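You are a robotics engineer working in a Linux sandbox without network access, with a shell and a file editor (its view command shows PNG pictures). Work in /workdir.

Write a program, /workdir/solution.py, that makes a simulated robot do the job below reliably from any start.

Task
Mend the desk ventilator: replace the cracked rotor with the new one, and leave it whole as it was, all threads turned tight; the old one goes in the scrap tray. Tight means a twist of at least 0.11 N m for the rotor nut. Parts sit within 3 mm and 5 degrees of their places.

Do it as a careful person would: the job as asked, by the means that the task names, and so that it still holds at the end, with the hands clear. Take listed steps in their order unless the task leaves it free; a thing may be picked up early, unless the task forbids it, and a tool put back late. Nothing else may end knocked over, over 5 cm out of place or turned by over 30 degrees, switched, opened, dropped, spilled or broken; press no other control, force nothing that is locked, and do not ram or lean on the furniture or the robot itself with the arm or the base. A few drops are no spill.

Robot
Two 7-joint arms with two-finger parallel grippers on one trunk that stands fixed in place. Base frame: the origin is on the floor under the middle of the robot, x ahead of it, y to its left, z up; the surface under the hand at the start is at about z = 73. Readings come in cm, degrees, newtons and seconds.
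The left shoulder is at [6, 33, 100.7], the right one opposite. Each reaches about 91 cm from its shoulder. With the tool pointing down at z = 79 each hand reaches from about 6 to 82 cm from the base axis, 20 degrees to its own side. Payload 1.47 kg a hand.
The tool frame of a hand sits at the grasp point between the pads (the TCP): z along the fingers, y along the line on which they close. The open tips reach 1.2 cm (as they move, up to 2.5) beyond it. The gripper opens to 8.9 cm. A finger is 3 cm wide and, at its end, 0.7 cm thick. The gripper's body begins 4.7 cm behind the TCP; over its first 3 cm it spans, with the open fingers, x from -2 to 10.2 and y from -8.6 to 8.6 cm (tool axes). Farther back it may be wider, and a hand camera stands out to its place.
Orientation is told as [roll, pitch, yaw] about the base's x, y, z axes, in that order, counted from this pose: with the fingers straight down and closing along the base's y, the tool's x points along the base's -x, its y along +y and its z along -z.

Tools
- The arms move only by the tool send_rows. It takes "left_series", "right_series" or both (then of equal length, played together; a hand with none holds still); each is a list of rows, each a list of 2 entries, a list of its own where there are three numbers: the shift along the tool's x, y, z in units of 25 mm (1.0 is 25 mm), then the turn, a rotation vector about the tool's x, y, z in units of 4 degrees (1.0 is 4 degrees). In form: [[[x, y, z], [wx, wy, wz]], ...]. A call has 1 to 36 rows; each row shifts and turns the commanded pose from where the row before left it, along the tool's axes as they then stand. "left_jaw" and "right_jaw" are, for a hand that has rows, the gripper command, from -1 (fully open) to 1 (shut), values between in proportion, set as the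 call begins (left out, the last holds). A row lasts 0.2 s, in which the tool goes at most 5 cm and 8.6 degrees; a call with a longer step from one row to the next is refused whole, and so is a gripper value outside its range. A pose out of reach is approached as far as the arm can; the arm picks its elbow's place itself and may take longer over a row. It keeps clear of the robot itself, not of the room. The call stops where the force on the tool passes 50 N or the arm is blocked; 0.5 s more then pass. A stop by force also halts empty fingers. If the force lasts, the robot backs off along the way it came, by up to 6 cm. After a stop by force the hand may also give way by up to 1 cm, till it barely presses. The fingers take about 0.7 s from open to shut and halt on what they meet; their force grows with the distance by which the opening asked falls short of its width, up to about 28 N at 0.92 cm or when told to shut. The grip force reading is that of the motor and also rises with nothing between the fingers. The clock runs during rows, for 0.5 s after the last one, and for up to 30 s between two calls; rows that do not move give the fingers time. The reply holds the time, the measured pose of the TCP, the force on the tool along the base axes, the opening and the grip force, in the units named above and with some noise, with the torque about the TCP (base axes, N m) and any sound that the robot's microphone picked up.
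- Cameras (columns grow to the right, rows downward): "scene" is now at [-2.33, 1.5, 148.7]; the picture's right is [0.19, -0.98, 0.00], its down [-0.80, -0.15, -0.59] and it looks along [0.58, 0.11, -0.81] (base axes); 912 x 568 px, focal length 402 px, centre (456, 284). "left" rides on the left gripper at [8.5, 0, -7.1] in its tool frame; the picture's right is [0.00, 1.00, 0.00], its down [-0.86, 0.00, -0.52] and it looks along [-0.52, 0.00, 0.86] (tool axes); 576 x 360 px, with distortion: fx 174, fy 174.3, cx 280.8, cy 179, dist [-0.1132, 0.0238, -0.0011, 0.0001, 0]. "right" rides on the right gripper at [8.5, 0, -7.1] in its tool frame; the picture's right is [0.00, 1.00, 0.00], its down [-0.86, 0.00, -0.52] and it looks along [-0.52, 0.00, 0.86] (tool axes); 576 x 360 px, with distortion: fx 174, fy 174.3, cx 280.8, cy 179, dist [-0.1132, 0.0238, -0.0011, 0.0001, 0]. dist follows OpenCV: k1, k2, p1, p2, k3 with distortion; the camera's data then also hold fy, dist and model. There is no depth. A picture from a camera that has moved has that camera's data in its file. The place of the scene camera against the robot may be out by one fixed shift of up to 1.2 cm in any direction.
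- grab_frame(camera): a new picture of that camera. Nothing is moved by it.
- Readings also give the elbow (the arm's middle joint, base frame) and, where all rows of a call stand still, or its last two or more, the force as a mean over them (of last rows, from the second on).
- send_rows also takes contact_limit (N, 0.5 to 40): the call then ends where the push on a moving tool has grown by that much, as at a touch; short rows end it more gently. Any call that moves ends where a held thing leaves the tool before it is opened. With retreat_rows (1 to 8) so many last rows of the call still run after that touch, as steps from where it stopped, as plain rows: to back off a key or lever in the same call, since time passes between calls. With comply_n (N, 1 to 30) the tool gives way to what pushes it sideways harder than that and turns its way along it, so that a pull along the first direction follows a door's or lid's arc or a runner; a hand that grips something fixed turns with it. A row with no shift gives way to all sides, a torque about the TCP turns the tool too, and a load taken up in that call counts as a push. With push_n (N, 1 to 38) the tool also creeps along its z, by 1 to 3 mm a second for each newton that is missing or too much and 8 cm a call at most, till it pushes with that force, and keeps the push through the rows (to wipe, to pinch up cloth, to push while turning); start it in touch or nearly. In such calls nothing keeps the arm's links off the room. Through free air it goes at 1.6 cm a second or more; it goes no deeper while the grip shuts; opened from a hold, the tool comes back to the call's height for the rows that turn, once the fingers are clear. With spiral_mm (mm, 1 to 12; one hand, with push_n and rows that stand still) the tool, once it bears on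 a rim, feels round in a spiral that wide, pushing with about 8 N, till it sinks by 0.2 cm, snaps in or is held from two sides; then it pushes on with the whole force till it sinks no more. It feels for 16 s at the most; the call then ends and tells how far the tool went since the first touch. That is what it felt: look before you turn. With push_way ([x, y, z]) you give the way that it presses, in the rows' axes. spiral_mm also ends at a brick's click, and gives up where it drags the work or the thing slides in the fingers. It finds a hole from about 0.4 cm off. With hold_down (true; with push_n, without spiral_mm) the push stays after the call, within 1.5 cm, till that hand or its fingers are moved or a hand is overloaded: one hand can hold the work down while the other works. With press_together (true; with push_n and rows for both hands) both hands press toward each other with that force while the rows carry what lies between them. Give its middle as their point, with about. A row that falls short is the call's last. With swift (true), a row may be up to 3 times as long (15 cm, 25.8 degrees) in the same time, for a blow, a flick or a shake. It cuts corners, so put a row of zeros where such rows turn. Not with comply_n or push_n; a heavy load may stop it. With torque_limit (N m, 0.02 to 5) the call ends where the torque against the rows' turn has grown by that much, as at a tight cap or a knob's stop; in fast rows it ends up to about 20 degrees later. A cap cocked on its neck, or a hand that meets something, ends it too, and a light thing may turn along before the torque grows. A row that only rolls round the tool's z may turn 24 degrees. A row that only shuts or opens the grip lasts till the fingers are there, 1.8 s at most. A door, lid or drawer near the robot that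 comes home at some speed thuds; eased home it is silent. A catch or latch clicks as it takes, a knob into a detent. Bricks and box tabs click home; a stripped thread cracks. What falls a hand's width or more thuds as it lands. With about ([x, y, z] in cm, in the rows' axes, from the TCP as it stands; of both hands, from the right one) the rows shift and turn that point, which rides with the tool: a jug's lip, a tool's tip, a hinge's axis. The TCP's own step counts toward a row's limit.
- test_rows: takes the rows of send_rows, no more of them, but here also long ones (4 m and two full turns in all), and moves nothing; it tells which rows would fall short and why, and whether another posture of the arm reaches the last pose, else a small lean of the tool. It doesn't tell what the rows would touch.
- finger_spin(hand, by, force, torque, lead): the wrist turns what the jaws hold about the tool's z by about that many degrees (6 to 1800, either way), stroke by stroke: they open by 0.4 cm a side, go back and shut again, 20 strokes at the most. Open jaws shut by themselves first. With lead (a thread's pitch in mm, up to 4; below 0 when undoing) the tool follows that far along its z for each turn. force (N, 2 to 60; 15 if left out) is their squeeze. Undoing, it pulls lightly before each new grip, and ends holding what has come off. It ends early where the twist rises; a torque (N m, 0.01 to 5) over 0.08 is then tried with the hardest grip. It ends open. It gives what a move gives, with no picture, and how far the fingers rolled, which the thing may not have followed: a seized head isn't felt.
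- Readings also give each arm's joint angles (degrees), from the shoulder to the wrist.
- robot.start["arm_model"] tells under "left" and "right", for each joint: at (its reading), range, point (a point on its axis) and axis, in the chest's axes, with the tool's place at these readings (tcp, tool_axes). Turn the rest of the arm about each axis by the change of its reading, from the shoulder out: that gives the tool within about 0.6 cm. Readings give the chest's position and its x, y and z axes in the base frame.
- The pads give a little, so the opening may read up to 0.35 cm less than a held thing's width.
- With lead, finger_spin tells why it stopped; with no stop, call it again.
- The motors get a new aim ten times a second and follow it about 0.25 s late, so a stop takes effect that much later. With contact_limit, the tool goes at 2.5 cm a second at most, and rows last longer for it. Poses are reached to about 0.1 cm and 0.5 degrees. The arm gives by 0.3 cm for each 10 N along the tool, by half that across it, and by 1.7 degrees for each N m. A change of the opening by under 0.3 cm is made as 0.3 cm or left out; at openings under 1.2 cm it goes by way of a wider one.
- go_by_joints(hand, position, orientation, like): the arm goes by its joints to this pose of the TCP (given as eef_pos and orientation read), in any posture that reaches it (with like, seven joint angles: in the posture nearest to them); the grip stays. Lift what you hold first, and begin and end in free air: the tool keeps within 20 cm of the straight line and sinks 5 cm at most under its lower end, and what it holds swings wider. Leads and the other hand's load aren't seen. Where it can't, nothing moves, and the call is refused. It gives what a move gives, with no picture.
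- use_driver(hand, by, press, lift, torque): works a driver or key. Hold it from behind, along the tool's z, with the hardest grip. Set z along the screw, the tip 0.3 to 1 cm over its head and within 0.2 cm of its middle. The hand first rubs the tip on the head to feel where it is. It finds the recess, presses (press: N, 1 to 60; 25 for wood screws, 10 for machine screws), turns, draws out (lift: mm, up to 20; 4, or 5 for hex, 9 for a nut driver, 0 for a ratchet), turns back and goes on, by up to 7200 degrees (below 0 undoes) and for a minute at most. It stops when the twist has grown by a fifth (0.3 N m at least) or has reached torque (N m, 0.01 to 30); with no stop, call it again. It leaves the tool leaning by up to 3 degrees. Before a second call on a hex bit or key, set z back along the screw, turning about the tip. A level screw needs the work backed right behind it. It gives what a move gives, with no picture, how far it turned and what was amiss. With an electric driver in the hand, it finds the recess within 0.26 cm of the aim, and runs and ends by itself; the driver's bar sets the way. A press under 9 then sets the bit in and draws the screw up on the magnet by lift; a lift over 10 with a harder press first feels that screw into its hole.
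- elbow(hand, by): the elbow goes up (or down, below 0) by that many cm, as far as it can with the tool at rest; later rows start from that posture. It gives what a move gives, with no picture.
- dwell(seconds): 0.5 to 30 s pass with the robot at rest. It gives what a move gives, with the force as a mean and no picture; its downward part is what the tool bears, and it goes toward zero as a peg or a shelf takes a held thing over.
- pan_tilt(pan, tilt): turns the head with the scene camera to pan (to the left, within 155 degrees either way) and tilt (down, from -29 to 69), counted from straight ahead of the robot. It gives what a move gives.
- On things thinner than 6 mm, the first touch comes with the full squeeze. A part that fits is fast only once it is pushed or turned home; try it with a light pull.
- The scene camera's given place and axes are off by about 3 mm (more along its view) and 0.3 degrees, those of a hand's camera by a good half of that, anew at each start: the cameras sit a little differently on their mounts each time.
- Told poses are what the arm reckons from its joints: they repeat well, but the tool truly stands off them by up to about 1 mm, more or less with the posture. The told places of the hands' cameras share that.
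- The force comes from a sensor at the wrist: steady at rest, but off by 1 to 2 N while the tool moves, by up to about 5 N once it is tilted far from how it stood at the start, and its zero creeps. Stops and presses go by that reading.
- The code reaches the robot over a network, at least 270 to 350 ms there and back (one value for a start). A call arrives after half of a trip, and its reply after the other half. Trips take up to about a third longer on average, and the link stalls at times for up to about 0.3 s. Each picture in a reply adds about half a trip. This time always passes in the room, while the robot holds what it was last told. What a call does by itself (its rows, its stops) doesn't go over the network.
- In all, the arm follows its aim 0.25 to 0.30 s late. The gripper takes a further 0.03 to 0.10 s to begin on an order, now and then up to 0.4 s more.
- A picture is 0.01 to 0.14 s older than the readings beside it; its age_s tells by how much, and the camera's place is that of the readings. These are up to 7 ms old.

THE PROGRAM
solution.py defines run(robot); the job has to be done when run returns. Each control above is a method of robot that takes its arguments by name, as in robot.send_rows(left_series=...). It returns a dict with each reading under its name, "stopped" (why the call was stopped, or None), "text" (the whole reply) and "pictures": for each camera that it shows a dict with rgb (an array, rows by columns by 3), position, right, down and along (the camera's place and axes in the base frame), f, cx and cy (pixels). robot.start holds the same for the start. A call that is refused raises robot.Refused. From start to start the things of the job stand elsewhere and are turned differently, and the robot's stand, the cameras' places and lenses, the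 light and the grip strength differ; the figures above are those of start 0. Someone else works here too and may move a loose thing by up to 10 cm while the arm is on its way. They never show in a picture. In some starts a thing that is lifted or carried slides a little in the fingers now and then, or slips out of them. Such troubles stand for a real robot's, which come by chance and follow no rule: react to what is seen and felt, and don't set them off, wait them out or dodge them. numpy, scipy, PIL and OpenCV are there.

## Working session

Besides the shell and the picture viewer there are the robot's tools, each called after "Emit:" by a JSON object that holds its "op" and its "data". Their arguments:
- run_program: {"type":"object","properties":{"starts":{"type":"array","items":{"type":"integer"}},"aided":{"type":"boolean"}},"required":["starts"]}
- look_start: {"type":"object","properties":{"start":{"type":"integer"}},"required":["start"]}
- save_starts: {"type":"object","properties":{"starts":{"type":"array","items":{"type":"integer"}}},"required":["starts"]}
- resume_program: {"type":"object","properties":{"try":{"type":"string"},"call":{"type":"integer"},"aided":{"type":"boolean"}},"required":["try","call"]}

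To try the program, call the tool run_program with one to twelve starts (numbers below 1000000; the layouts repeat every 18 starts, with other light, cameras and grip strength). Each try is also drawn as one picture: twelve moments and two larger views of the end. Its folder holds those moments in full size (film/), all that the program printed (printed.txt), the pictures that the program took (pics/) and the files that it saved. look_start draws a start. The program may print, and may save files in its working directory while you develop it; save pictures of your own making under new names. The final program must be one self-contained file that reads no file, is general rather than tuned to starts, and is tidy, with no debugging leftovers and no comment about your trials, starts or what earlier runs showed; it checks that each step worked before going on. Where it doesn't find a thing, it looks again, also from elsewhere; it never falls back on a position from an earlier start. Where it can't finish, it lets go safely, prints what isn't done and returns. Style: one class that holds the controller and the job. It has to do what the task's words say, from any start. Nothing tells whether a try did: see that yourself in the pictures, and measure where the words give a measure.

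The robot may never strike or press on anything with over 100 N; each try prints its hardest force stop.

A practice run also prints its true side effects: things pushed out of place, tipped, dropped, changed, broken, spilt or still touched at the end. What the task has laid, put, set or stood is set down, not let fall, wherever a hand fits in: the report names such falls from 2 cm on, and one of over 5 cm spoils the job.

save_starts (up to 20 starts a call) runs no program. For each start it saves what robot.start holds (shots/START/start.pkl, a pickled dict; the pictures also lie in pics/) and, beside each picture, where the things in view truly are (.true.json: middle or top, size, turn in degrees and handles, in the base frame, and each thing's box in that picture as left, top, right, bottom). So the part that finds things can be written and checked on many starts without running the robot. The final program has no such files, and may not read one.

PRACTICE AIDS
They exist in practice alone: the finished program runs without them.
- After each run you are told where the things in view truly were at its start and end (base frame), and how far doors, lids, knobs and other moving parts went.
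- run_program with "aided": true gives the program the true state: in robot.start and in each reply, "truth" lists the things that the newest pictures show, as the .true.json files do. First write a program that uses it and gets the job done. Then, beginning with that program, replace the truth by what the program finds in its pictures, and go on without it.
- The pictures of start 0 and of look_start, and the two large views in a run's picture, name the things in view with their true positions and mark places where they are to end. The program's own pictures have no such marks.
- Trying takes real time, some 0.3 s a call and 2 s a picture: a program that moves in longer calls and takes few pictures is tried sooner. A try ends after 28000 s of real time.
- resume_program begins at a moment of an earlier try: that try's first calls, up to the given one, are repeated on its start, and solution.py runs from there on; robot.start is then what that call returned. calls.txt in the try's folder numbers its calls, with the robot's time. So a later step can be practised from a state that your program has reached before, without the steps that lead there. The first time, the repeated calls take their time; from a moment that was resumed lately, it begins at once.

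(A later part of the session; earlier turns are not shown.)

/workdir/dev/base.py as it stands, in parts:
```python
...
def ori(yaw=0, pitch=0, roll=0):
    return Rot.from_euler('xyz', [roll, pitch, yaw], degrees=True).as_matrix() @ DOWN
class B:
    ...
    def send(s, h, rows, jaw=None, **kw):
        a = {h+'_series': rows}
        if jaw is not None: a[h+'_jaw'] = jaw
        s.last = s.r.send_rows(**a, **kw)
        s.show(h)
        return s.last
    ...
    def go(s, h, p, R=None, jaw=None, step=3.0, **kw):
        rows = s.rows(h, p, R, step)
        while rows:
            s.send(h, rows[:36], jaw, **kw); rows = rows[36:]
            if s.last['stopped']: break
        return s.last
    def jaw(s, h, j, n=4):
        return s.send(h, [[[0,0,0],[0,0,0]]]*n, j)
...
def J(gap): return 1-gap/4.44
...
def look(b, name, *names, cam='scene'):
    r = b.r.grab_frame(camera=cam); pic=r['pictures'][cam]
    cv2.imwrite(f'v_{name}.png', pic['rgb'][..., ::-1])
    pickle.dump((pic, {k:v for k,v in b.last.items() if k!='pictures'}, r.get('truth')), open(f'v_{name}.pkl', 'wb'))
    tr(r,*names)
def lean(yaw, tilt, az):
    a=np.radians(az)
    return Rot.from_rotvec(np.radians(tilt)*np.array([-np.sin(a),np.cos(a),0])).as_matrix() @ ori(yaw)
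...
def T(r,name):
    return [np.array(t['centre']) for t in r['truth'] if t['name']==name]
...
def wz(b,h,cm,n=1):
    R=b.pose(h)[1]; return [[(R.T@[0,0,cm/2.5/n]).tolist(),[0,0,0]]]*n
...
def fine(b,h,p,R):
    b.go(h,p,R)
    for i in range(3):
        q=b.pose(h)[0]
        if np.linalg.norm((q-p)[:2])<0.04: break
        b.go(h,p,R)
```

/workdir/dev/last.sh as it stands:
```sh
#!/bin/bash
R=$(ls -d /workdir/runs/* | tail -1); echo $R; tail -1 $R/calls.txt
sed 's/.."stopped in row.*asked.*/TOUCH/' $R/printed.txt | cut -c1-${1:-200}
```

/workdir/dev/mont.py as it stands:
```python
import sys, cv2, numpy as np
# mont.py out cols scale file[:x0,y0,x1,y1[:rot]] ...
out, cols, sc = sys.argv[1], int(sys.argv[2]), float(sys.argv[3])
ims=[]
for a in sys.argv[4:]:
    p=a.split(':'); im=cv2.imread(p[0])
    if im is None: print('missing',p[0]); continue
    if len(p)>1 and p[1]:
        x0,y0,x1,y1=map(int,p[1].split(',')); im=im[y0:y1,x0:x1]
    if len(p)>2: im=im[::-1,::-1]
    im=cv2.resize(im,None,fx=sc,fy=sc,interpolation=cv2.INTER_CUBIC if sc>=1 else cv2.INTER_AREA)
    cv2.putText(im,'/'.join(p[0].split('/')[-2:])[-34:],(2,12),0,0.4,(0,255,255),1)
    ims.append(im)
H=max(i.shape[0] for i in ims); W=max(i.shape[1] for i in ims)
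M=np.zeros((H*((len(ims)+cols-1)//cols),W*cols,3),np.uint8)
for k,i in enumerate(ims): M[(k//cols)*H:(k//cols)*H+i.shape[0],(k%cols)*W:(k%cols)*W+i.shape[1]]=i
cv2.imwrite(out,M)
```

Emit:
{"op": "resume_program", "data": {"try": "020_start0", "call": 437, "aided": true}}

```text
start 0: the program ran to its end; ended at 1240 s after 42 calls; force stops 0; side effects: none; picture: runs/021_start0/film.png
truly, at the start (base frame, cm): new rotor middle [38.2, 9.9, 74.4], turned 17.0 degrees; front guard middle [59.0, -2.0, 87.9], turned -90.0 degrees; rotor nut middle [59.0, -2.0, 86.0], turned -90.0 degrees; guard clip middle [59.0, 8.8, 87.2], turned -90.0 degrees; guard clip middle [59.0, -12.8, 87.2], turned -90.0 degrees; cracked rotor middle [59.0, -2.6, 83.6], turned -90.0 degrees; scrap top [71.0, 25.2, 73.4], turned -70.0 degrees; herring can middle [53.7, -26.3, 77.8], turned -56.0 degrees; desk ventilator middle [59.0, -2.0, 80.1], turned -90.0 degrees
truly, at the end (base frame, cm): new rotor middle [58.5, -2.3, 83.6], turned 17.0 degrees; front guard middle [58.6, -2.1, 88.4], turned -89.0 degrees; rotor nut middle [58.0, -2.4, 86.1], turned -156.0 degrees; guard clip middle [29.9, 22.0, 74.0], turned -90.0 degrees; guard clip middle [36.1, -27.9, 74.0], turned -90.0 degrees; cracked rotor middle [71.0, 24.6, 74.8], turned -91.0 degrees; scrap top [71.0, 25.2, 73.4], turned -70.0 degrees; desk ventilator middle [58.0, -2.4, 80.1], turned -104.0 degrees; herring can middle [53.7, -26.3, 77.8], turned -56.0 degrees; tomato paste can middle [62.0, -26.3, 77.8], turned -100.0 degrees; tomato paste can middle [53.7, -34.6, 77.8], turned -73.0 degrees; tomato paste can middle [62.0, -34.6, 77.8], turned -88.0 degrees; card tray middle [62.0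, -30.5, 74.7], turned -90.0 degrees; herring can middle [70.3, -26.3, 77.8], turned -140.0 degrees; herring can middle [70.3, -34.6, 77.8], turned -139.0 degrees; leaflet middle [86.3, -16.3, 86.3], turned -92.0 degrees
ank and bears again, or is held from two sides; the commanded pose is now the measured one']
     * front guard [58.7, -2.0, 88.0] -89.0 0 [85.5, 90.4]
     * desk ventilator [58.7, -2.0, 80.1] -96.0 0 [73.0, 87.3]
d3
t=1194.6 l p=[58.76,-1.56,92.21] o=[-0.1,0.1,-134.9] F=[0.3,0.3,0.6] T=[-0.02,0.13,-0.02] gap=4.07 gf=27.6 J=[32,34,2,77,-1,69,79]
    ["stopped in row 9 (left hand): the force on the tool changed by as much as was asked; the commanded pose now lies on the row's line, as far along as the tool got"]
     * front guard [58.7, -1.5, 88.6] -89.0 0 [86.1, 91.1]
     * desk ventilator [58.7, -2.0, 80.1] -96.0 0 [73.0, 87.3]
s3
t=1212.6 l p=[59.08,-1.68,92.21] o=[0.3,-0.3,-133.8] F=[-0.9,-2.7,4.0] T=[-0.02,0.26,-0.06] gap=4.07 gf=28.4 J=[32,35,2,76,-1,69,80]
    ['the left tool went since the first touch: [0.34, -0.11, -0.01]']
     * front guard [59.1, -1.7, 88.5] -88.0 0 [86.0, 91.1]
     * desk ventilator [58.0, -2.4, 80.1] -104.0 0 [73.0, 87.3]
d4
t=1219.8 l p=[58.4,-2.05,92.2] o=[0.2,0.1,-135.1] F=[0.3,0.3,0.1] T=[-0.11,-0.04,-0.02] gap=4.07 gf=27.5 J=[32,34,2,78,-1,68,79]
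    ["stopped in row 10 (left hand): the force on the tool changed by as much as was asked; the commanded pose now lies on the row's line, as far along as the tool got"]
     * front guard [58.4, -2.0, 88.5] -89.0 0 [86.0, 91.0]
     * desk ventilator [58.0, -2.4, 80.1] -104.0 0 [73.0, 87.3]
d5
t=1226.0 l p=[58.78,-2.75,92.2] o=[0.2,0.1,-135.0] F=[0.5,0.2,0.4] T=[-0.07,0.02,-0.02] gap=4.07 gf=28.5 J=[33,35,2,75,-1,69,80]
    ["stopped in row 10 (left hand): the force on the tool changed by as much as was asked; the commanded pose now lies on the row's line, as far along as the tool got"]
     * front guard [58.8, -2.7, 88.5] -89.0 0 [86.1, 91.0]
     * desk ventilator [58.0, -2.4, 80.1] -104.0 0 [73.0, 87.3]
d6
t=1235.7 l p=[58.7,-2.01,92.21] o=[0.2,0.1,-135.0] F=[-0.4,0.5,1.5] T=[0.01,0.05,0.01] gap=4.07 gf=28.4 J=[32,34,2,77,-1,69,79]
    ["stopped in row 10 (left hand): the force on the tool changed by as much as was asked; the commanded pose now lies on the row's line, as far along as the tool got"]
     * front guard [58.7, -2.0, 88.5] -89.0 0 [86.0, 91.0]
     * desk ventilator [58.0, -2.4, 80.1] -104.0 0 [73.0, 87.3]
off
t=1239.1 l p=[58.69,-2.01,98.19] o=[0.1,0.1,-135.0] F=[0.1,0.3,-0.2] T=[-0.06,0.01,-0.02] gap=6.0 gf=0.0 J=[32,33,2,68,-1,78,79]
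     * front guard [58.6, -2.1, 88.4] -89.0 3 [85.2, 91.6]
     * desk ventilator [58.0, -2.4, 80.1] -104.0 0 [73.0, 87.3]
```

```bash
cd /workdir && head -16 runs/021_start0/printed.txt | cut -c1-200; python3 dev/mont.py /tmp/a.png 3 1 runs/021_start0/v_{d0,d2,d3,d4,d6,off}.png
```

```text
d0
t=1167.2 l p=[58.7,-1.94,91.64] o=[0.1,0.2,-135.0] F=[0.3,0.4,-0.1] T=[-0.09,0.03,-0.03] gap=4.07 gf=27.9 J=[32,34,2,78,-2,68,79]
    ["stopped in row 12 (left hand): the force on the tool changed by as much as was asked; the commanded pose now lies on the row's line, as far along as the tool got"]
     * front guard [58.7, -1.9, 88.0] -89.0 0 [85.5, 90.4]
     * desk ventilator [58.7, -2.0, 80.1] -96.0 0 [73.0, 87.3]
d1
t=1174.3 l p=[58.9,-2.04,92.23] o=[0.1,-0.1,-135.0] F=[0.1,0.4,0.6] T=[-0.07,-0.02,-0.01] gap=4.07 gf=27.6 J=[32,35,2,76,-1,69,79]
    ["stopped in row 9 (left hand): the force on the tool changed by as much as was asked; the commanded pose now lies on the row's line, as far along as the tool got"]
     * front guard [58.9, -2.0, 88.5] -89.0 0 [86.1, 91.0]
     * desk ventilator [58.7, -2.0, 80.1] -96.0 0 [73.0, 87.3]
d2
t=1181.3 l p=[59.01,-2.08,92.23] o=[0.1,-0.1,-135.0] F=[0.3,0.3,0.4] T=[-0.1,0.01,-0.03] gap=4.07 gf=27.7 J=[32,35,2,75,-1,69,79]
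    ["stopped in row 9 (left hand): the force on the tool changed by as much as was asked; the commanded pose now lies on the row's line, as far along as the tool got"]
     * front guard [59.0, -2.1, 88.5] -89.0 0 [86.1, 91.0]
     * desk ventilator [58.7, -2.0, 80.1] -96.0 0 [73.0, 87.3]
s2
```

View /tmp/a.png

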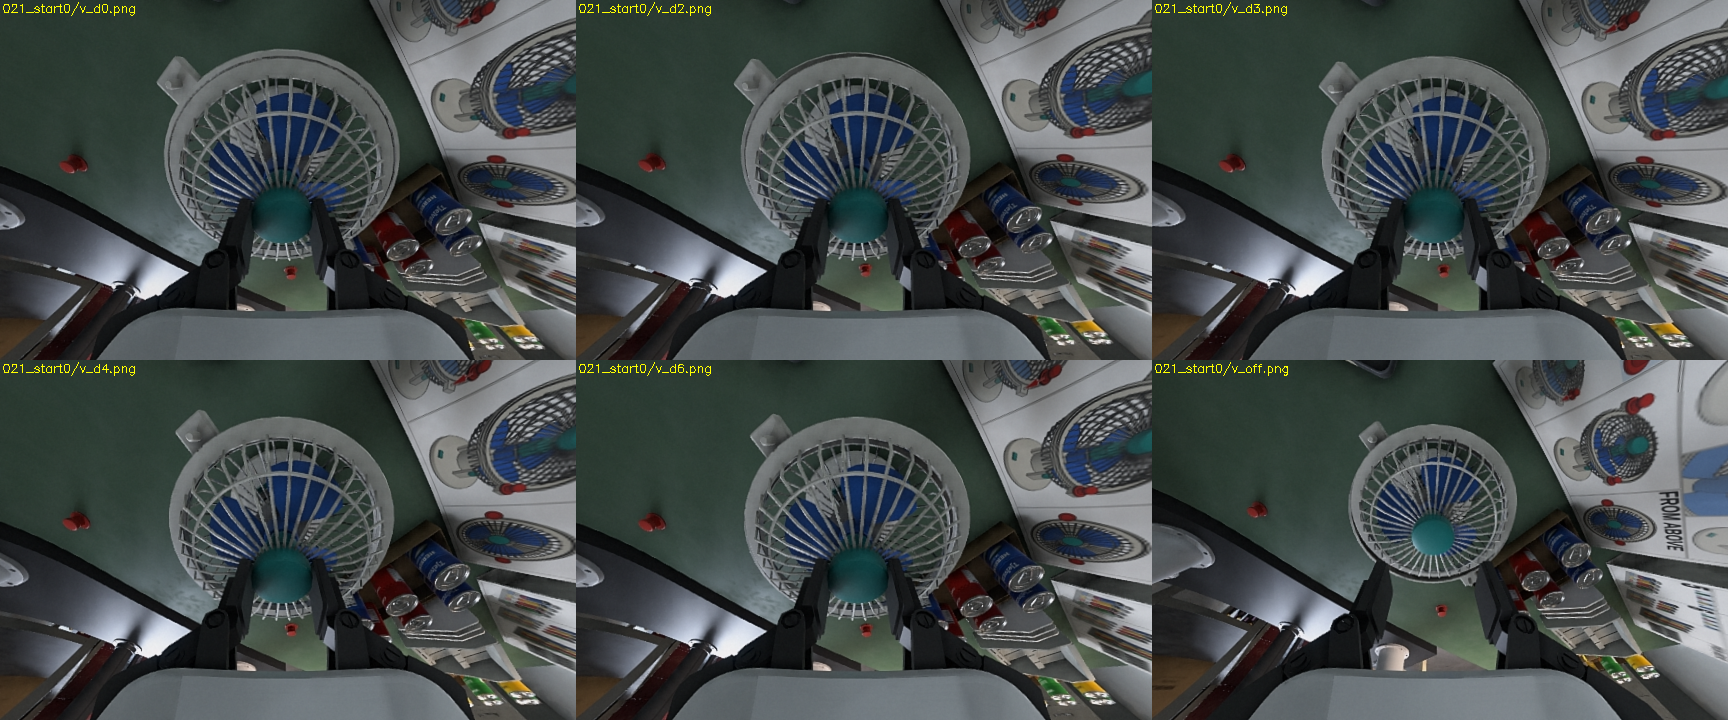

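```bash
cd /workdir && cat > dev/e18.py <<'E'
def run(robot):
    b = B(robot); Zv=np.array([0,0,1.]); R=ori(225)
    sh=b.show; b.show=lambda h:None
    def info(tag,*n):
        print(tag); sh('left'); look(b,tag,*n,cam='left')
    c=np.array([58.7,-1.97,0])
    fine(b,'left',c+93.5*Zv,R)
    b.go('left',c+90.5*Zv,R,contact_limit=3,step=0.2); info('d','front','vent')
    b.jaw('left',J(6),1); b.send('left',wz(b,'left',8,3))
    R=ori(270)
    peg=c+10.8*np.array([np.cos(np.radians(84)),np.sin(np.radians(84)),0])
    b.go('left',peg+98*Zv,R,jaw=J(4.5))
    for z in (94,91):
        b.go('left',peg+z*Zv,R); info(f'peg{z}','vent')
    b.go('left',peg+98*Zv,R)
    k=np.array([29.9,22,0])
    b.go('left',k+95*Zv,R); b.go('left',k+80*Zv,R); info('clip','clip'); fine(b,'left',k+76.2*Zv,R)
    b.jaw('left',1,1); info('grip','clip')
    b.go('left',k+95*Zv,R); b.go('left',peg+95*Zv,R); 
    for i,d in enumerate([(0.5,0),(0,0.3),(-0.2,0),(0,-0.12),(0,0)]):
        p=peg+[d[0],d[1],0]
        fine(b,'left',p+91.5*Zv,R)
        b.go('left',p+88.5*Zv,R,contact_limit=2,step=0.2); info(f'd{i}','clip','vent')
        if i<4: b.send('left',wz(b,'left',2,3))
    for i in range(16):
        b.send('left',wz(b,'left',-0.1,1)+[Z]*2); info(f'p{i}','clip','vent')
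        if b.last['left_force'][2]>28: break
E
cat dev/base.py dev/e18.py > solution.py
```

```text
(no output)
```

Emit:
{"op": "resume_program", "data": {"try": "020_start0", "call": 437, "aided": true}}

```text
start 0: the program ran to its end; ended at 1262 s after 80 calls; force stops 0; side effects: cf clip is still touched; picture: runs/022_start0/film.png
truly, at the start (base frame, cm): new rotor middle [38.2, 9.9, 74.4], turned 17.0 degrees; front guard middle [59.0, -2.0, 87.9], turned -90.0 degrees; rotor nut middle [59.0, -2.0, 86.0], turned -90.0 degrees; guard clip middle [59.0, 8.8, 87.2], turned -90.0 degrees; guard clip middle [59.0, -12.8, 87.2], turned -90.0 degrees; cracked rotor middle [59.0, -2.6, 83.6], turned -90.0 degrees; scrap top [71.0, 25.2, 73.4], turned -70.0 degrees; herring can middle [53.7, -26.3, 77.8], turned -56.0 degrees; desk ventilator middle [59.0, -2.0, 80.1], turned -90.0 degrees
truly, at the end (base frame, cm): new rotor middle [59.2, -1.7, 83.6], turned 25.0 degrees; front guard middle [58.7, -1.9, 88.0], turned -90.0 degrees; rotor nut middle [58.7, -1.9, 86.1], turned -149.0 degrees; guard clip middle [60.0, 8.7, 88.3], turned -90.0 degrees; guard clip middle [36.1, -27.9, 74.0], turned -90.0 degrees; cracked rotor middle [71.0, 24.6, 74.8], turned -91.0 degrees; scrap top [71.0, 25.2, 73.4], turned -70.0 degrees; desk ventilator middle [58.7, -1.9, 80.2], turned -96.0 degrees; herring can middle [53.7, -26.3, 77.8], turned -56.0 degrees; scrap tray middle [71.0, 25.2, 74.4], turned -70.0 degrees; tomato paste can middle [62.0, -26.3, 77.8], turned -100.0 degrees; tomato paste can middle [53.7, -34.6, 77.8], turned -73.0 degrees; tomato paste can middle [62.0, -34.6, 77.8], turned -88.0 degrees; card tray middle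 [62.0, -30.5, 74.7], turned -90.0 degrees; herring can middle [70.3, -26.3, 77.8], turned -140.0 degrees; herring can middle [70.3, -34.6, 77.8], turned -139.0 degrees
46.9 l p=[59.9,8.76,90.48] o=[0.3,-0.2,-89.8] F=[-4.6,1.7,13.8] T=[-0.02,0.2,-0.02] gap=2.16 gf=27.5 J=[27,26,-4,92,2,61,113]
     * guard clip [59.9, 8.8, 88.3] -90.0 0 [87.3, 89.4]
     * guard clip [36.1, -27.9, 74.0] -90.0 0 [73.0, 75.1]
     * desk ventilator [58.7, -1.9, 80.1] -95.0 0 [73.0, 87.3]
p9
t=1249.1 l p=[59.9,8.76,90.48] o=[0.4,-0.2,-89.8] F=[-3.2,1.7,14.9] T=[0.01,0.19,-0.03] gap=2.16 gf=27.8 J=[27,26,-4,93,2,61,113]
     * guard clip [59.9, 8.8, 88.3] -90.0 0 [87.3, 89.4]
     * guard clip [36.1, -27.9, 74.0] -90.0 0 [73.0, 75.1]
     * desk ventilator [58.7, -1.9, 80.1] -95.0 0 [73.0, 87.3]
p10
t=1251.2 l p=[59.91,8.76,90.48] o=[0.5,-0.2,-89.8] F=[-3.9,2.1,16.0] T=[0.01,0.19,-0.03] gap=2.16 gf=27.8 J=[27,26,-4,93,2,61,113]
     * guard clip [59.9, 8.8, 88.3] -90.0 0 [87.3, 89.4]
     * guard clip [36.1, -27.9, 74.0] -90.0 0 [73.0, 75.1]
     * desk ventilator [58.7, -1.9, 80.2] -96.0 0 [73.0, 87.3]
p11
t=1253.3 l p=[59.92,8.76,90.48] o=[0.5,-0.2,-89.8] F=[-4.6,2.2,17.4] T=[0.05,0.21,-0.03] gap=2.16 gf=27.9 J=[27,26,-4,93,2,61,113]
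     * guard clip [59.9, 8.8, 88.3] -90.0 0 [87.3, 89.4]
     * guard clip [36.1, -27.9, 74.0] -90.0 0 [73.0, 75.1]
     * desk ventilator [58.7, -1.9, 80.2] -96.0 0 [73.0, 87.3]
p12
t=1255.3 l p=[59.94,8.76,90.48] o=[0.5,-0.2,-89.8] F=[-5.3,2.7,18.9] T=[0.04,0.26,-0.02] gap=2.16 gf=27.9 J=[27,26,-4,93,2,61,113]
     * guard clip [59.9, 8.8, 88.3] -90.0 0 [87.3, 89.4]
     * guard clip [36.1, -27.9, 74.0] -90.0 0 [73.0, 75.1]
     * desk ventilator [58.7, -1.9, 80.2] -96.0 0 [73.0, 87.3]
p13
t=1257.5 l p=[59.97,8.76,90.47] o=[0.5,-0.2,-89.8] F=[-5.5,2.8,20.2] T=[0.03,0.27,-0.03] gap=2.16 gf=28.6 J=[27,26,-4,92,2,61,113]
     * guard clip [59.9, 8.8, 88.3] -90.0 1 [87.3, 89.4]
     * guard clip [36.1, -27.9, 74.0] -90.0 0 [73.0, 75.1]
     * desk ventilator [58.7, -1.9, 80.2] -96.0 0 [73.0, 87.3]
p14
t=1259.6 l p=[60.1,8.69,90.35] o=[0.7,-0.3,-89.8] F=[-2.8,2.1,19.1] T=[0.01,0.18,-0.02] gap=2.23 gf=28.0 J=[27,26,-4,92,2,60,113]
     * guard clip [60.0, 8.7, 88.3] -90.0 5 [87.1, 89.6]
     * guard clip [36.1, -27.9, 74.0] -90.0 0 [73.0, 75.1]
     * desk ventilator [58.7, -1.9, 80.2] -96.0 0 [73.0, 87.3]
p15
t=1261.7 l p=[60.11,8.69,90.35] o=[0.7,-0.3,-89.8] F=[-2.7,1.1,19.2] T=[0.02,0.17,-0.01] gap=2.23 gf=27.6 J=[27,26,-4,93,2,60,113]
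     * guard clip [60.0, 8.7, 88.3] -90.0 5 [87.1, 89.6]
     * guard clip [36.1, -27.9, 74.0] -90.0 0 [73.0, 75.1]
     * desk ventilator [58.7, -1.9, 80.2] -96.0 0 [73.0, 87.3]
```

```bash
cd /workdir && dev/last.sh 150 | grep -v '36.1, -27.9' | head -70
```

```text
/workdir/runs/022_start0
517 1262.0 s grab_frame
d
t=1165.0 l p=[58.7,-2.0,91.66] o=[0.1,0.0,-135.1] F=[0.3,0.1,0.4] T=[-0.01,-0.06,-0.03] gap=4.07 gf=27.9 J=[32,35,2,77,-1,68,79]
   TOUCH
     * front guard [58.7, -1.9, 88.0] -90.0 0 [85.5, 90.4]
     * desk ventilator [58.7, -1.9, 80.1] -96.0 0 [73.0, 87.3]
peg94
t=1172.4 l p=[59.84,8.75,94.01] o=[0.3,-0.1,-90.1] F=[0.3,0.4,0.1] T=[-0.08,0.05,-0.02] gap=4.49 gf=0.0 J=[30,24,-7,89,3,66,112]
     * desk ventilator [58.7, -1.9, 80.1] -96.0 0 [73.0, 87.3]
peg91
t=1174.2 l p=[59.85,8.77,91.02] o=[-0.2,-0.2,-90.1] F=[0.6,-0.2,0.1] T=[0.0,0.08,-0.02] gap=4.49 gf=0.1 J=[30,26,-7,92,4,63,112]
     * desk ventilator [58.7, -1.9, 80.1] -96.0 0 [73.0, 87.3]
clip
t=1181.5 l p=[29.95,22.04,80.06] o=[0.3,-0.1,-90.1] F=[0.1,0.3,0.2] T=[-0.07,0.01,-0.02] gap=4.49 gf=0.0 J=[28,-22,-4,170,-2,31,116]
    ['the left forearm leant on something, up to 34 N']
     * guard clip [29.9, 22.0, 74.0] -90.0 0 [73.0, 75.1]
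grip
t=1186.0 l p=[29.93,21.98,76.19] o=[-0.1,-0.1,-89.7] F=[0.2,0.3,0.1] T=[-0.06,0.03,-0.02] gap=2.16 gf=27.6 J=[28,-10,-3,171,-2,20,116]
     * guard clip [29.9, 22.0, 74.1] -90.0 0 [73.0, 75.1]
d0
t=1198.5 l p=[60.25,8.73,90.5] o=[0.3,-0.1,-89.7] F=[-0.1,0.4,0.8] T=[-0.05,0.03,-0.02] gap=2.16 gf=28.1 J=[27,27,-4,91,2,62,113]
   TOUCH
     * guard clip [60.2, 8.8, 88.4] -90.0 0 [87.3, 89.4]
     * desk ventilator [58.7, -1.9, 80.1] -96.0 0 [73.0, 87.3]
d1
t=1207.6 l p=[59.82,9.08,90.51] o=[0.2,-0.1,-90.2] F=[0.3,0.2,0.6] T=[-0.05,0.04,-0.02] gap=2.16 gf=27.9 J=[27,26,-4,93,2,61,113]
   TOUCH
     * guard clip [59.8, 9.1, 88.3] -90.0 0 [87.3, 89.4]
     * desk ventilator [58.7, -1.9, 80.1] -96.0 0 [73.0, 87.3]
d2
t=1213.6 l p=[59.68,8.77,89.99] o=[0.1,0.0,-89.8] F=[0.9,0.6,0.1] T=[-0.07,0.06,-0.01] gap=2.16 gf=27.9 J=[27,26,-4,93,2,61,113]
   TOUCH
     * guard clip [59.6, 8.8, 87.9] -90.0 0 [86.8, 88.9]
     * desk ventilator [58.7, -1.9, 80.1] -95.0 0 [73.0, 87.3]
d3
t=1222.7 l p=[59.9,8.58,90.5] o=[0.1,0.0,-90.3] F=[0.2,0.3,0.4] T=[-0.06,0.02,-0.02] gap=2.16 gf=27.8 J=[27,26,-4,92,2,62,113]
   TOUCH
     * guard clip [59.8, 8.6, 88.3] -90.0 0 [87.3, 89.4]
     * desk ventilator [58.7, -1.9, 80.1] -95.0 0 [73.0, 87.3]
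d4
t=1228.2 l p=[59.85,8.78,90.45] o=[0.1,0.0,-89.8] F=[-0.1,0.3,0.0] T=[-0.03,0.05,-0.02] gap=2.16 gf=28.1 J=[27,26,-4,92,2,61,113]
   TOUCH
     * guard clip [59.8, 8.8, 88.3] -90.0 0 [87.3, 89.4]
     * desk ventilator [58.7, -1.9, 80.1] -95.0 0 [73.0, 87.3]
p0
t=1230.2 l p=[59.88,8.76,90.48] o=[0.2,0.0,-89.8] F=[0.1,0.2,2.1] T=[-0.03,0.03,-0.02] gap=2.16 gf=28.1 J=[27,26,-4,92,2,61,113]
     * guard clip [59.8, 8.8, 88.3] -90.0 0 [87.3, 89.4]
     * desk ventilator [58.7, -1.9, 80.1] -95.0 0 [73.0, 87.3]
p1
t=1232.3 l p=[59.88,8.77,90.48] o=[0.2,-0.2,-89.8] F=[0.3,-0.6,3.7] T=[-0.07,0.03,-0.02] gap=2.16 gf=27.9 J=[27,26,-4,92,2,61,113]
     * guard clip [59.8, 8.8, 88.3] -90.0 0 [87.3, 89.4]
     * desk ventilator [58.7, -1.9, 80.1] -95.0 0 [73.0, 87.3]
p2
t=1234.5 l p=[59.89,8.76,90.47] o=[0.2,-0.1,-89.8] F=[-0.9,0.8,5.4] T=[-0.01,0.1,-0.03] gap=2.16 gf=27.8 J=[27,26,-4,92,2,61,113]
     * guard clip [59.8, 8.8, 88.3] -90.0 0 [87.3, 89.4]
     * desk ventilator [58.7, -1.9, 80.1] -95.0 0 [73.0, 87.3]
p3
t=1236.5 l p=[59.89,8.77,90.47] o=[0.2,-0.2,-89.8] F=[-1.1,0.0,6.5] T=[-0.04,0.08,-0.02] gap=2.16 gf=27.8 J=[27,26,-4,92,2,61,113]
     * guard clip [59.8, 8.8, 88.3] -90.0 0 [87.3, 89.4]
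     * desk ventilator [58.7, -1.9, 80.1] -95.0 0 [73.0, 87.3]
p4
t=1238.7 l p=[59.89,8.77,90.47] o=[0.2,-0.2,-89.8] F=[-1.7,0.3,8.0] T=[-0.04,0.11,-0.02] gap=2.16 gf=27.5 J=[27,26,-4,92,2,61,113]
     * guard clip [59.8, 8.8, 88.3] -90.0 0 [87.3, 89.4]
     * desk ventilator [58.7, -1.9, 80.1] -95.0 0 [73.0, 87.3]
p5
t=1240.7 l p=[59.9,8.76,90.47] o=[0.2,-0.2,-89.8] F=[-2.3,0.5,9.5] T=[-0.02,0.15,-0.02] gap=2.16 gf=27.4 J=[27,26,-4,92,2,61,113]
     * guard clip [59.8, 8.8, 88.3] -90.0 0 [87.3, 89.4]
     * desk ventilator [58.7, -1.9, 80.1] -95.0 0 [73.0, 87.3]
p6
```

```bash
cd /workdir && grep -n "1228\|1222\|1223" runs/022_start0/calls.txt; cat > dev/e19.py <<'E'
def run(robot):
    b = B(robot); Zv=np.array([0,0,1.]); R=ori(270)
    sh=b.show; b.show=lambda h:None
    def info(tag,*n):
        print(tag); sh('left'); r=robot.grab_frame(camera='left'); print('    ',[(t['centre'],t['yaw'],t['tilt']) for t in r['truth'] if t['name'] in('guard clip','desk ventilator') and t['centre'][0]>50], b.last['right_force'])
    c=np.array([58.7,-1.95,0])
    b.send('left',wz(b,'left',2,3))
    s=1;o='right'
    H=lean(-s*225,25,-s*125)
    p=np.array([c[0],c[1],90.4])-H[:,2]*2.5
    b.go(o,p+[0,0,6],H,jaw=1)
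    b.go(o,p+[0,0,1.0],H)
    b.go(o,p+[0,0,-0.6],H,contact_limit=3,step=0.2)
    b.send(o,[Z]*15,push_n=25,push_way=(H.T@[0,0,-1]).tolist(),hold_down=True,comply_n=1)
    info('held')
    for i,d in enumerate([(0.3,0),(0,0.25),(-0.2,-0.2)]):
        p=np.array([59.65+d[0],8.8+d[1],0])
        fine(b,'left',p+91.3*Zv,R)
        b.go('left',p+88.5*Zv,R,contact_limit=2,step=0.2); info(f'd{i}')
        b.send('left',[Z]*5,push_n=4,spiral_mm=4); info(f's{i}')
        if i<2: b.send('left',wz(b,'left',2,10)); info('up')
    for i in range(30):
        b.send('left',wz(b,'left',-0.1,1)+[Z]*2); info(f'p{i}')
        if b.last['left_force'][2]>30: break
E
cat dev/base.py dev/e19.py > solution.py
```

```text
480:480 1222.7 s send_rows
481:481 1223.0 s grab_frame
484:484 1228.2 s send_rows
485:485 1228.5 s grab_frame
```

Emit:
{"op": "resume_program", "data": {"try": "022_start0", "call": 484, "aided": true}}

```text
start 0: the program ran to its end; ended at 1346 s after 86 calls; force stops 0; side effects: cf guard is still touched; cf clip is still touched; picture: runs/023_start0/film.png
truly, at the start (base frame, cm): new rotor middle [38.2, 9.9, 74.4], turned 17.0 degrees; front guard middle [59.0, -2.0, 87.9], turned -90.0 degrees; rotor nut middle [59.0, -2.0, 86.0], turned -90.0 degrees; guard clip middle [59.0, 8.8, 87.2], turned -90.0 degrees; guard clip middle [59.0, -12.8, 87.2], turned -90.0 degrees; cracked rotor middle [59.0, -2.6, 83.6], turned -90.0 degrees; scrap top [71.0, 25.2, 73.4], turned -70.0 degrees; herring can middle [53.7, -26.3, 77.8], turned -56.0 degrees; desk ventilator middle [59.0, -2.0, 80.1], turned -90.0 degrees
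truly, at the end (base frame, cm): new rotor middle [59.4, -1.8, 83.6], turned 24.0 degrees; front guard middle [58.9, -2.0, 87.9], turned -91.0 degrees; rotor nut middle [58.8, -2.0, 86.0], turned -150.0 degrees; guard clip middle [60.1, 8.7, 87.2], turned -91.0 degrees; guard clip middle [36.1, -27.9, 74.0], turned -90.0 degrees; cracked rotor middle [71.0, 24.6, 74.8], turned -91.0 degrees; scrap top [71.0, 25.2, 73.4], turned -70.0 degrees; desk ventilator middle [58.8, -2.0, 80.1], turned -97.0 degrees; scrap tray middle [71.0, 25.2, 74.4], turned -70.0 degrees; tomato paste can middle [62.0, -26.3, 77.8], turned -100.0 degrees; herring can middle [53.7, -26.3, 77.8], turned -56.0 degrees; herring can middle [70.3, -26.3, 77.8], turned -140.0 degrees; leaflet middle [86.3, -16.3, 86.3], turned -92.0 degrees; card tray middle [62.0, -30.5, 74.7], turned -90.0 degrees; tomato paste can middle [62.0, -34.6, 77.8], turned -88.0 degrees; tomato paste can middle [53.7, -34.6, 77.8], turned -73.0 degrees
.8, -2.0, 80.1], -96.0, 0)] [0.2, -0.3, 23.7]
p15
t=1324.9 l p=[60.0,8.73,89.3] o=[0.9,-0.3,-90.0] F=[-7.4,3.0,20.7] T=[0.03,0.09,-0.02] gap=2.28 gf=28.1 J=[28,27,-4,94,2,59,113]
     [([59.9, 8.8, 87.3], -90.0, 3), ([58.8, -2.0, 80.1], -96.0, 0)] [0.4, -0.3, 23.6]
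p16
t=1327.0 l p=[60.0,8.72,89.21] o=[0.9,-0.3,-90.0] F=[-8.9,3.8,21.7] T=[0.02,0.1,-0.01] gap=2.16 gf=27.8 J=[28,27,-4,94,2,59,113]
    ['heard: snap']
     [([59.9, 8.8, 87.2], -90.0, 2), ([58.8, -2.0, 80.1], -96.0, 0)] [0.1, -0.5, 23.9]
p17
t=1329.0 l p=[60.02,8.71,89.2] o=[1.0,-0.3,-90.0] F=[-9.3,4.9,22.8] T=[0.01,0.07,-0.05] gap=2.16 gf=28.0 J=[28,27,-4,94,2,58,113]
     [([59.9, 8.8, 87.2], -90.0, 2), ([58.8, -2.0, 80.1], -96.0, 0)] [-0.2, -1.1, 23.7]
p18
t=1331.2 l p=[60.04,8.71,89.18] o=[1.0,-0.3,-90.0] F=[-9.2,4.0,23.7] T=[0.02,0.08,-0.05] gap=2.16 gf=27.5 J=[28,27,-4,94,2,58,113]
     [([60.0, 8.8, 87.2], -90.0, 2), ([58.8, -2.0, 80.1], -96.0, 0)] [-0.4, -1.1, 23.7]
p19
t=1333.2 l p=[60.04,8.74,89.18] o=[1.0,-0.3,-90.0] F=[-10.0,4.5,25.4] T=[0.0,0.11,-0.04] gap=2.16 gf=27.9 J=[28,27,-4,94,2,58,113]
     [([60.0, 8.8, 87.2], -90.0, 2), ([58.8, -2.0, 80.1], -96.0, 0)] [0.0, -1.1, 23.6]
p20
t=1335.3 l p=[60.06,8.73,89.17] o=[1.0,-0.4,-89.9] F=[-10.5,4.6,27.0] T=[0.02,0.17,0.01] gap=2.16 gf=27.8 J=[28,27,-4,94,2,58,113]
     [([60.0, 8.8, 87.2], -90.0, 2), ([58.8, -2.0, 80.1], -96.0, 0)] [0.0, -1.1, 23.6]
p21
t=1337.4 l p=[60.08,8.72,89.15] o=[1.1,-0.4,-89.9] F=[-9.8,4.7,28.0] T=[0.02,0.13,0.02] gap=2.16 gf=28.4 J=[28,27,-4,94,2,58,113]
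     [([60.0, 8.8, 87.2], -90.0, 2), ([58.8, -2.0, 80.1], -96.0, 0)] [0.1, -1.3, 23.6]
p22
t=1339.4 l p=[60.13,8.7,89.12] o=[1.1,-0.4,-89.9] F=[-10.2,5.3,29.1] T=[0.0,0.16,0.0] gap=2.16 gf=27.7 J=[28,27,-4,94,2,58,113]
     [([60.1, 8.7, 87.2], -90.0, 2), ([58.8, -2.0, 80.1], -96.0, 0)] [0.2, -1.1, 23.5]
p23
t=1341.4 l p=[60.15,8.68,89.04] o=[1.1,-0.4,-90.0] F=[-10.4,5.2,29.5] T=[0.02,0.18,-0.01] gap=2.16 gf=28.1 J=[28,27,-4,94,2,58,113]
     [([60.1, 8.7, 87.2], -90.0, 2), ([58.8, -2.0, 80.1], -97.0, 0)] [0.4, -1.1, 23.5]
p24
t=1343.5 l p=[60.17,8.67,89.03] o=[1.2,-0.4,-90.0] F=[-9.9,4.9,29.5] T=[0.01,0.18,-0.02] gap=2.16 gf=27.7 J=[28,27,-4,94,2,58,113]
     [([60.1, 8.7, 87.2], -90.0, 2), ([58.8, -2.0, 80.1], -97.0, 0)] [0.3, -1.3, 23.6]
p25
t=1345.7 l p=[60.2,8.67,89.02] o=[1.2,-0.5,-89.9] F=[-10.9,4.6,31.9] T=[0.0,0.21,0.01] gap=2.16 gf=28.3 J=[28,27,-4,94,2,58,113]
     [([60.1, 8.7, 87.2], -91.0, 2), ([58.8, -2.0, 80.1], -97.0, 0)] [0.5, -1.3, 23.5]
```

```bash
cd /workdir && dev/last.sh 250 | paste -sd' ' | sed 's/ \([pds][0-9]\+\|up\) t=/\n\1 t=/g; s/J=\[[^]]*\]//g; s/  */ /g' | cut -c1-420
```

```text
/workdir/runs/023_start0 570 1346.1 s grab_frame held t=1239.6 l p=[59.77,8.81,92.53] o=[0.2,0.0,-89.8] F=[0.2,0.2,-0.2] T=[-0.06,0.03,-0.03] gap=2.16 gf=28.7 [([59.7, 8.8, 90.4], -90.0, 0), ([58.7, -1.9, 80.1], -95.0, 0)] [-3.9, -1.6, 25.4]
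d0 t=1247.9 l p=[59.93,8.73,90.43] o=[-0.3,-0.1,-90.3] F=[0.3,0.3,-0.1] T=[-0.06,0.03,-0.02] gap=2.28 gf=27.8 TOUCH [([59.9, 8.8, 88.4], -90.0, 4), ([58.7, -1.9, 80.1], -95.0, 0)] [-3.8, -1.5, 25.4]
s0 t=1254.5 l p=[59.8,8.72,89.47] o=[0.5,0.1,-90.1] F=[-0.6,0.3,0.3] T=[-0.02,0.07,-0.02] gap=2.28 gf=27.8 ['the left tool went since the first touch: [-0.2, 0.0, -0.96]', 'stopped in row 5 (left hand): it sank and bears again, or is held from two sides; the commanded pose is now the measured one'] [([59.7, 8.8, 87.4], -90.0, 4), ([58.7, -1.9, 80.1], -95.0, 0)] [-3.7, -1.5, 25.4]
up t=1257.9 l p=[59.8,8.77,91.43] o=[0.6,0.1,-90.0] F=[0.2,0.3,-0.2] T=[-0.06,0.01,-0.03] gap=2.28 gf=27.9 [([59.7, 8.8, 89.4], -90.0, 4), ([58.7, -1.9, 80.1], -95.0, 0)] [-3.6, -1.5, 25.2]
d1 t=1265.2 l p=[59.64,9.1,90.47] o=[0.2,0.0,-89.6] F=[0.0,0.1,0.1] T=[-0.03,0.0,-0.02] gap=2.28 gf=27.9 TOUCH [([59.6, 9.2, 88.4], -90.0, 4), ([58.7, -1.9, 80.1], -95.0, 0)] [-1.8, -0.8, 24.9]
s1 t=1274.0 l p=[59.86,8.75,89.47] o=[-0.3,0.5,-90.0] F=[-1.3,0.1,0.6] T=[-0.04,0.03,-0.02] gap=2.28 gf=28.4 ['the left tool went since the first touch: [0.21, -0.36, -1.02]', 'stopped in row 5 (left hand): it sank and bears again, or is held from two sides; the commanded pose is now the measured one'] [([59.8, 8.8, 87.4], -90.0, 5), ([58.7, -1.9, 80.1], -95.0, 0)] [-1.6, -0.7, 24.7]
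up t=1277.5 l p=[59.83,8.65,91.46] o=[-0.2,0.5,-90.0] F=[0.5,0.3,-0.2] T=[-0.05,0.05,-0.03] gap=2.28 gf=28.4 [([59.7, 8.7, 89.4], -90.0, 4), ([58.7, -1.9, 80.1], -95.0, 0)] [-1.8, -0.8, 24.7]
d2 t=1284.6 l p=[59.42,8.6,90.44] o=[-0.1,0.0,-90.0] F=[0.3,0.2,0.0] T=[-0.05,0.03,-0.02] gap=2.28 gf=27.4 TOUCH [([59.3, 8.7, 88.4], -90.0, 4), ([58.7, -1.9, 80.1], -95.0, 0)] [-1.8, -0.7, 24.7]
s2 t=1291.6 l p=[59.87,8.78,89.43] o=[0.2,0.0,-90.0] F=[-0.8,0.0,1.0] T=[-0.07,0.02,-0.02] gap=2.28 gf=27.9 ['the left tool went since the first touch: [0.41, 0.17, -1.0]', 'stopped in row 5 (left hand): it sank and bears again, or is held from two sides; the commanded pose is now the measured one'] [([59.8, 8.8, 87.4], -90.0, 4), ([58.7, -1.9, 80.1], -95.0, 0)] [-1.7, -0.7, 24.7]
p0 t=1293.6 l p=[59.86,8.78,89.42] o=[0.4,-0.1,-90.0] F=[-0.5,0.3,2.8] T=[-0.07,-0.01,-0.03] gap=2.28 gf=28.3 [([59.8, 8.8, 87.4], -90.0, 3), ([58.7, -1.9, 80.1], -95.0, 0)] [-1.5, -0.6, 24.6]
p1 t=1295.8 l p=[59.86,8.78,89.42] o=[0.4,-0.1,-90.0] F=[-0.3,0.2,2.7] T=[-0.05,0.0,-0.02] gap=2.28 gf=27.9 [([59.8, 8.8, 87.4], -90.0, 3), ([58.7, -1.9, 80.1], -95.0, 0)] [-1.4, -0.6, 24.7]
p2 t=1297.9 l p=[59.88,8.78,89.41] o=[0.3,-0.1,-90.0] F=[-2.8,0.8,5.0] T=[-0.05,0.01,-0.03] gap=2.28 gf=27.9 [([59.8, 8.8, 87.4], -90.0, 3), ([58.7, -1.9, 80.1], -95.0, 0)] [-1.2, -0.5, 24.5]
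p3 t=1300.0 l p=[59.88,8.78,89.4] o=[0.5,-0.1,-90.0] F=[-2.1,1.1,5.8] T=[-0.05,-0.01,-0.03] gap=2.28 gf=28.6 [([59.8, 8.8, 87.3], -90.0, 3), ([58.7, -1.9, 80.1], -95.0, 0)] [-1.3, -0.6, 24.4]
p4 t=1302.0 l p=[59.88,8.77,89.38] o=[0.5,-0.1,-90.0] F=[-2.7,1.4,7.2] T=[-0.05,0.0,-0.03] gap=2.28 gf=27.6 [([59.8, 8.8, 87.3], -90.0, 3), ([58.7, -1.9, 80.1], -95.0, 0)] [-1.1, -0.6, 24.3]
p5 t=1304.1 l p=[59.89,8.77,89.38] o=[0.5,-0.1,-90.0] F=[-3.6,1.5,8.8] T=[0.0,0.04,-0.02] gap=2.28 gf=28.4 [([59.8, 8.8, 87.3], -90.0, 3), ([58.7, -1.9, 80.1], -95.0, 0)] [-1.0, -0.5, 24.3]
p6 t=1306.3 l p=[59.91,8.76,89.37] o=[0.6,-0.2,-90.0] F=[-4.3,1.9,10.3] T=[-0.01,0.06,-0.03] gap=2.28 gf=27.7 [([59.8, 8.8, 87.3], -90.0, 3), ([58.7, -1.9, 80.1], -95.0, 0)] [-0.7, -0.4, 24.2]
p7 t=1308.4 l p=[59.92,8.76,89.36] o=[0.6,-0.2,-90.0] F=[-5.2,2.4,11.8] T=[-0.03,0.07,-0.03] gap=2.28 gf=28.5 [([59.8, 8.8, 87.3], -90.0, 3), ([58.7, -1.9, 80.1], -95.0, 0)] [-0.5, -0.4, 24.1]
p8 t=1310.5 l p=[59.93,8.76,89.35] o=[0.6,-0.2,-90.0] F=[-5.9,2.8,13.1] T=[-0.04,0.08,-0.03] gap=2.28 gf=27.6 [([59.8, 8.8, 87.3], -90.0, 3), ([58.7, -1.9, 80.1], -96.0, 0)] [-0.4, -0.4, 24.0]
p9 t=1312.5 l p=[59.94,8.75,89.34] o=[0.6,-0.2,-90.0] F=[-6.7,3.3,14.9] T=[-0.06,0.11,-0.03] gap=2.28 gf=27.6 [([59.8, 8.8, 87.3], -90.0, 3), ([58.7, -1.9, 80.1], -96.0, 0)] [-0.3, -0.3, 23.9]
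p10 t=1314.6 l p=[59.96,8.75,89.33] o=[0.6,-0.2,-90.0] F=[-7.4,3.5,16.5] T=[-0.02,0.13,-0.03] gap=2.28 gf=27.6 [([59.9, 8.8, 87.3], -90.0, 3), ([58.7, -1.9, 80.1], -96.0, 0)] [0.0, -0.3, 23.8]
p11 t=1316.7 l p=[59.95,8.75,89.33] o=[0.6,-0.2,-90.0] F=[-7.1,3.3,16.3] T=[0.0,0.1,-0.02] gap=2.28 gf=28.1 [([59.9, 8.8, 87.3], -90.0, 3), ([58.7, -1.9, 80.1], -96.0, 0)] [0.0, -0.3, 23.8]
p12 t=1318.7 l p=[59.97,8.74,89.33] o=[0.6,-0.2,-90.0] F=[-8.3,3.8,17.9] T=[0.01,0.14,-0.02] gap=2.28 gf=27.9 [([59.9, 8.8, 87.3], -90.0, 3), ([58.8, -1.9, 80.1], -96.0, 0)] [0.1, -0.2, 23.7]
p13 t=1320.7 l p=[59.98,8.73,89.32] o=[0.8,-0.2,-90.0] F=[-7.1,3.8,18.7] T=[0.01,0.09,-0.03] gap=2.28 gf=27.2 [([59.9, 8.8, 87.3], -90.0, 3), ([58.8, -1.9, 80.1], -96.0, 0)] [0.1, -0.3, 23.7]
p14 t=1322.8 l p=[59.99,8.73,89.31] o=[0.9,-0.3,-90.0] F=[-6.8,2.8,19.6] T=[0.01,0.07,-0.02] gap=2.28 gf=28.1 [([59.9, 8.8, 87.3], -90.0, 3), ([58.8, -2.0, 80.1], -96.0, 0)] [0.2, -0.3, 23.7]
p15 t=1324.9 l p=[60.0,8.73,89.3] o=[0.9,-0.3,-90.0] F=[-7.4,3.0,20.7] T=[0.03,0.09,-0.02] gap=2.28 gf=28.1 [([59.9, 8.8, 87.3], -90.0, 3), ([58.8, -2.0, 80.1], -96.0, 0)] [0.4, -0.3, 23.6]
p16 t=1327.0 l p=[60.0,8.72,89.21] o=[0.9,-0.3,-90.0] F=[-8.9,3.8,21.7] T=[0.02,0.1,-0.01] gap=2.16 gf=27.8 ['heard: snap'] [([59.9, 8.8, 87.2], -90.0, 2), ([58.8, -2.0, 80.1], -96.0, 0)] [0.1, -0.5, 23.9]
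p17 t=1329.0 l p=[60.02,8.71,89.2] o=[1.0,-0.3,-90.0] F=[-9.3,4.9,22.8] T=[0.01,0.07,-0.05] gap=2.16 gf=28.0 [([59.9, 8.8, 87.2], -90.0, 2), ([58.8, -2.0, 80.1], -96.0, 0)] [-0.2, -1.1, 23.7]
p18 t=1331.2 l p=[60.04,8.71,89.18] o=[1.0,-0.3,-90.0] F=[-9.2,4.0,23.7] T=[0.02,0.08,-0.05] gap=2.16 gf=27.5 [([60.0, 8.8, 87.2], -90.0, 2), ([58.8, -2.0, 80.1], -96.0, 0)] [-0.4, -1.1, 23.7]
p19 t=1333.2 l p=[60.04,8.74,89.18] o=[1.0,-0.3,-90.0] F=[-10.0,4.5,25.4] T=[0.0,0.11,-0.04] gap=2.16 gf=27.9 [([60.0, 8.8, 87.2], -90.0, 2), ([58.8, -2.0, 80.1], -96.0, 0)] [0.0, -1.1, 23.6]
p20 t=1335.3 l p=[60.06,8.73,89.17] o=[1.0,-0.4,-89.9] F=[-10.5,4.6,27.0] T=[0.02,0.17,0.01] gap=2.16 gf=27.8 [([60.0, 8.8, 87.2], -90.0, 2), ([58.8, -2.0, 80.1], -96.0, 0)] [0.0, -1.1, 23.6]
p21 t=1337.4 l p=[60.08,8.72,89.15] o=[1.1,-0.4,-89.9] F=[-9.8,4.7,28.0] T=[0.02,0.13,0.02] gap=2.16 gf=28.4 [([60.0, 8.8, 87.2], -90.0, 2), ([58.8, -2.0, 80.1], -96.0, 0)] [0.1, -1.3, 23.6]
p22 t=1339.4 l p=[60.13,8.7,89.12] o=[1.1,-0.4,-89.9] F=[-10.2,5.3,29.1] T=[0.0,0.16,0.0] gap=2.16 gf=27.7 [([60.1, 8.7, 87.2], -90.0, 2), ([58.8, -2.0, 80.1], -96.0, 0)] [0.2, -1.1, 23.5]
p23 t=1341.4 l p=[60.15,8.68,89.04] o=[1.1,-0.4,-90.0] F=[-10.4,5.2,29.5] T=[0.02,0.18,-0.01] gap=2.16 gf=28.1 [([60.1, 8.7, 87.2], -90.0, 2), ([58.8, -2.0, 80.1], -97.0, 0)] [0.4, -1.1, 23.5]
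p24 t=1343.5 l p=[60.17,8.67,89.03] o=[1.2,-0.4,-90.0] F=[-9.9,4.9,29.5] T=[0.01,0.18,-0.02] gap=2.16 gf=27.7 [([60.1, 8.7, 87.2], -90.0, 2), ([58.8, -2.0, 80.1], -97.0, 0)] [0.3, -1.3, 23.6]
p25 t=1345.7 l p=[60.2,8.67,89.02] o=[1.2,-0.5,-89.9] F=[-10.9,4.6,31.9] T=[0.0,0.21,0.01] gap=2.16 gf=28.3 [([60.1, 8.7, 87.2], -91.0, 2), ([58.8, -2.0, 80.1], -97.0, 0)] [0.5, -1.3, 23.5]
```

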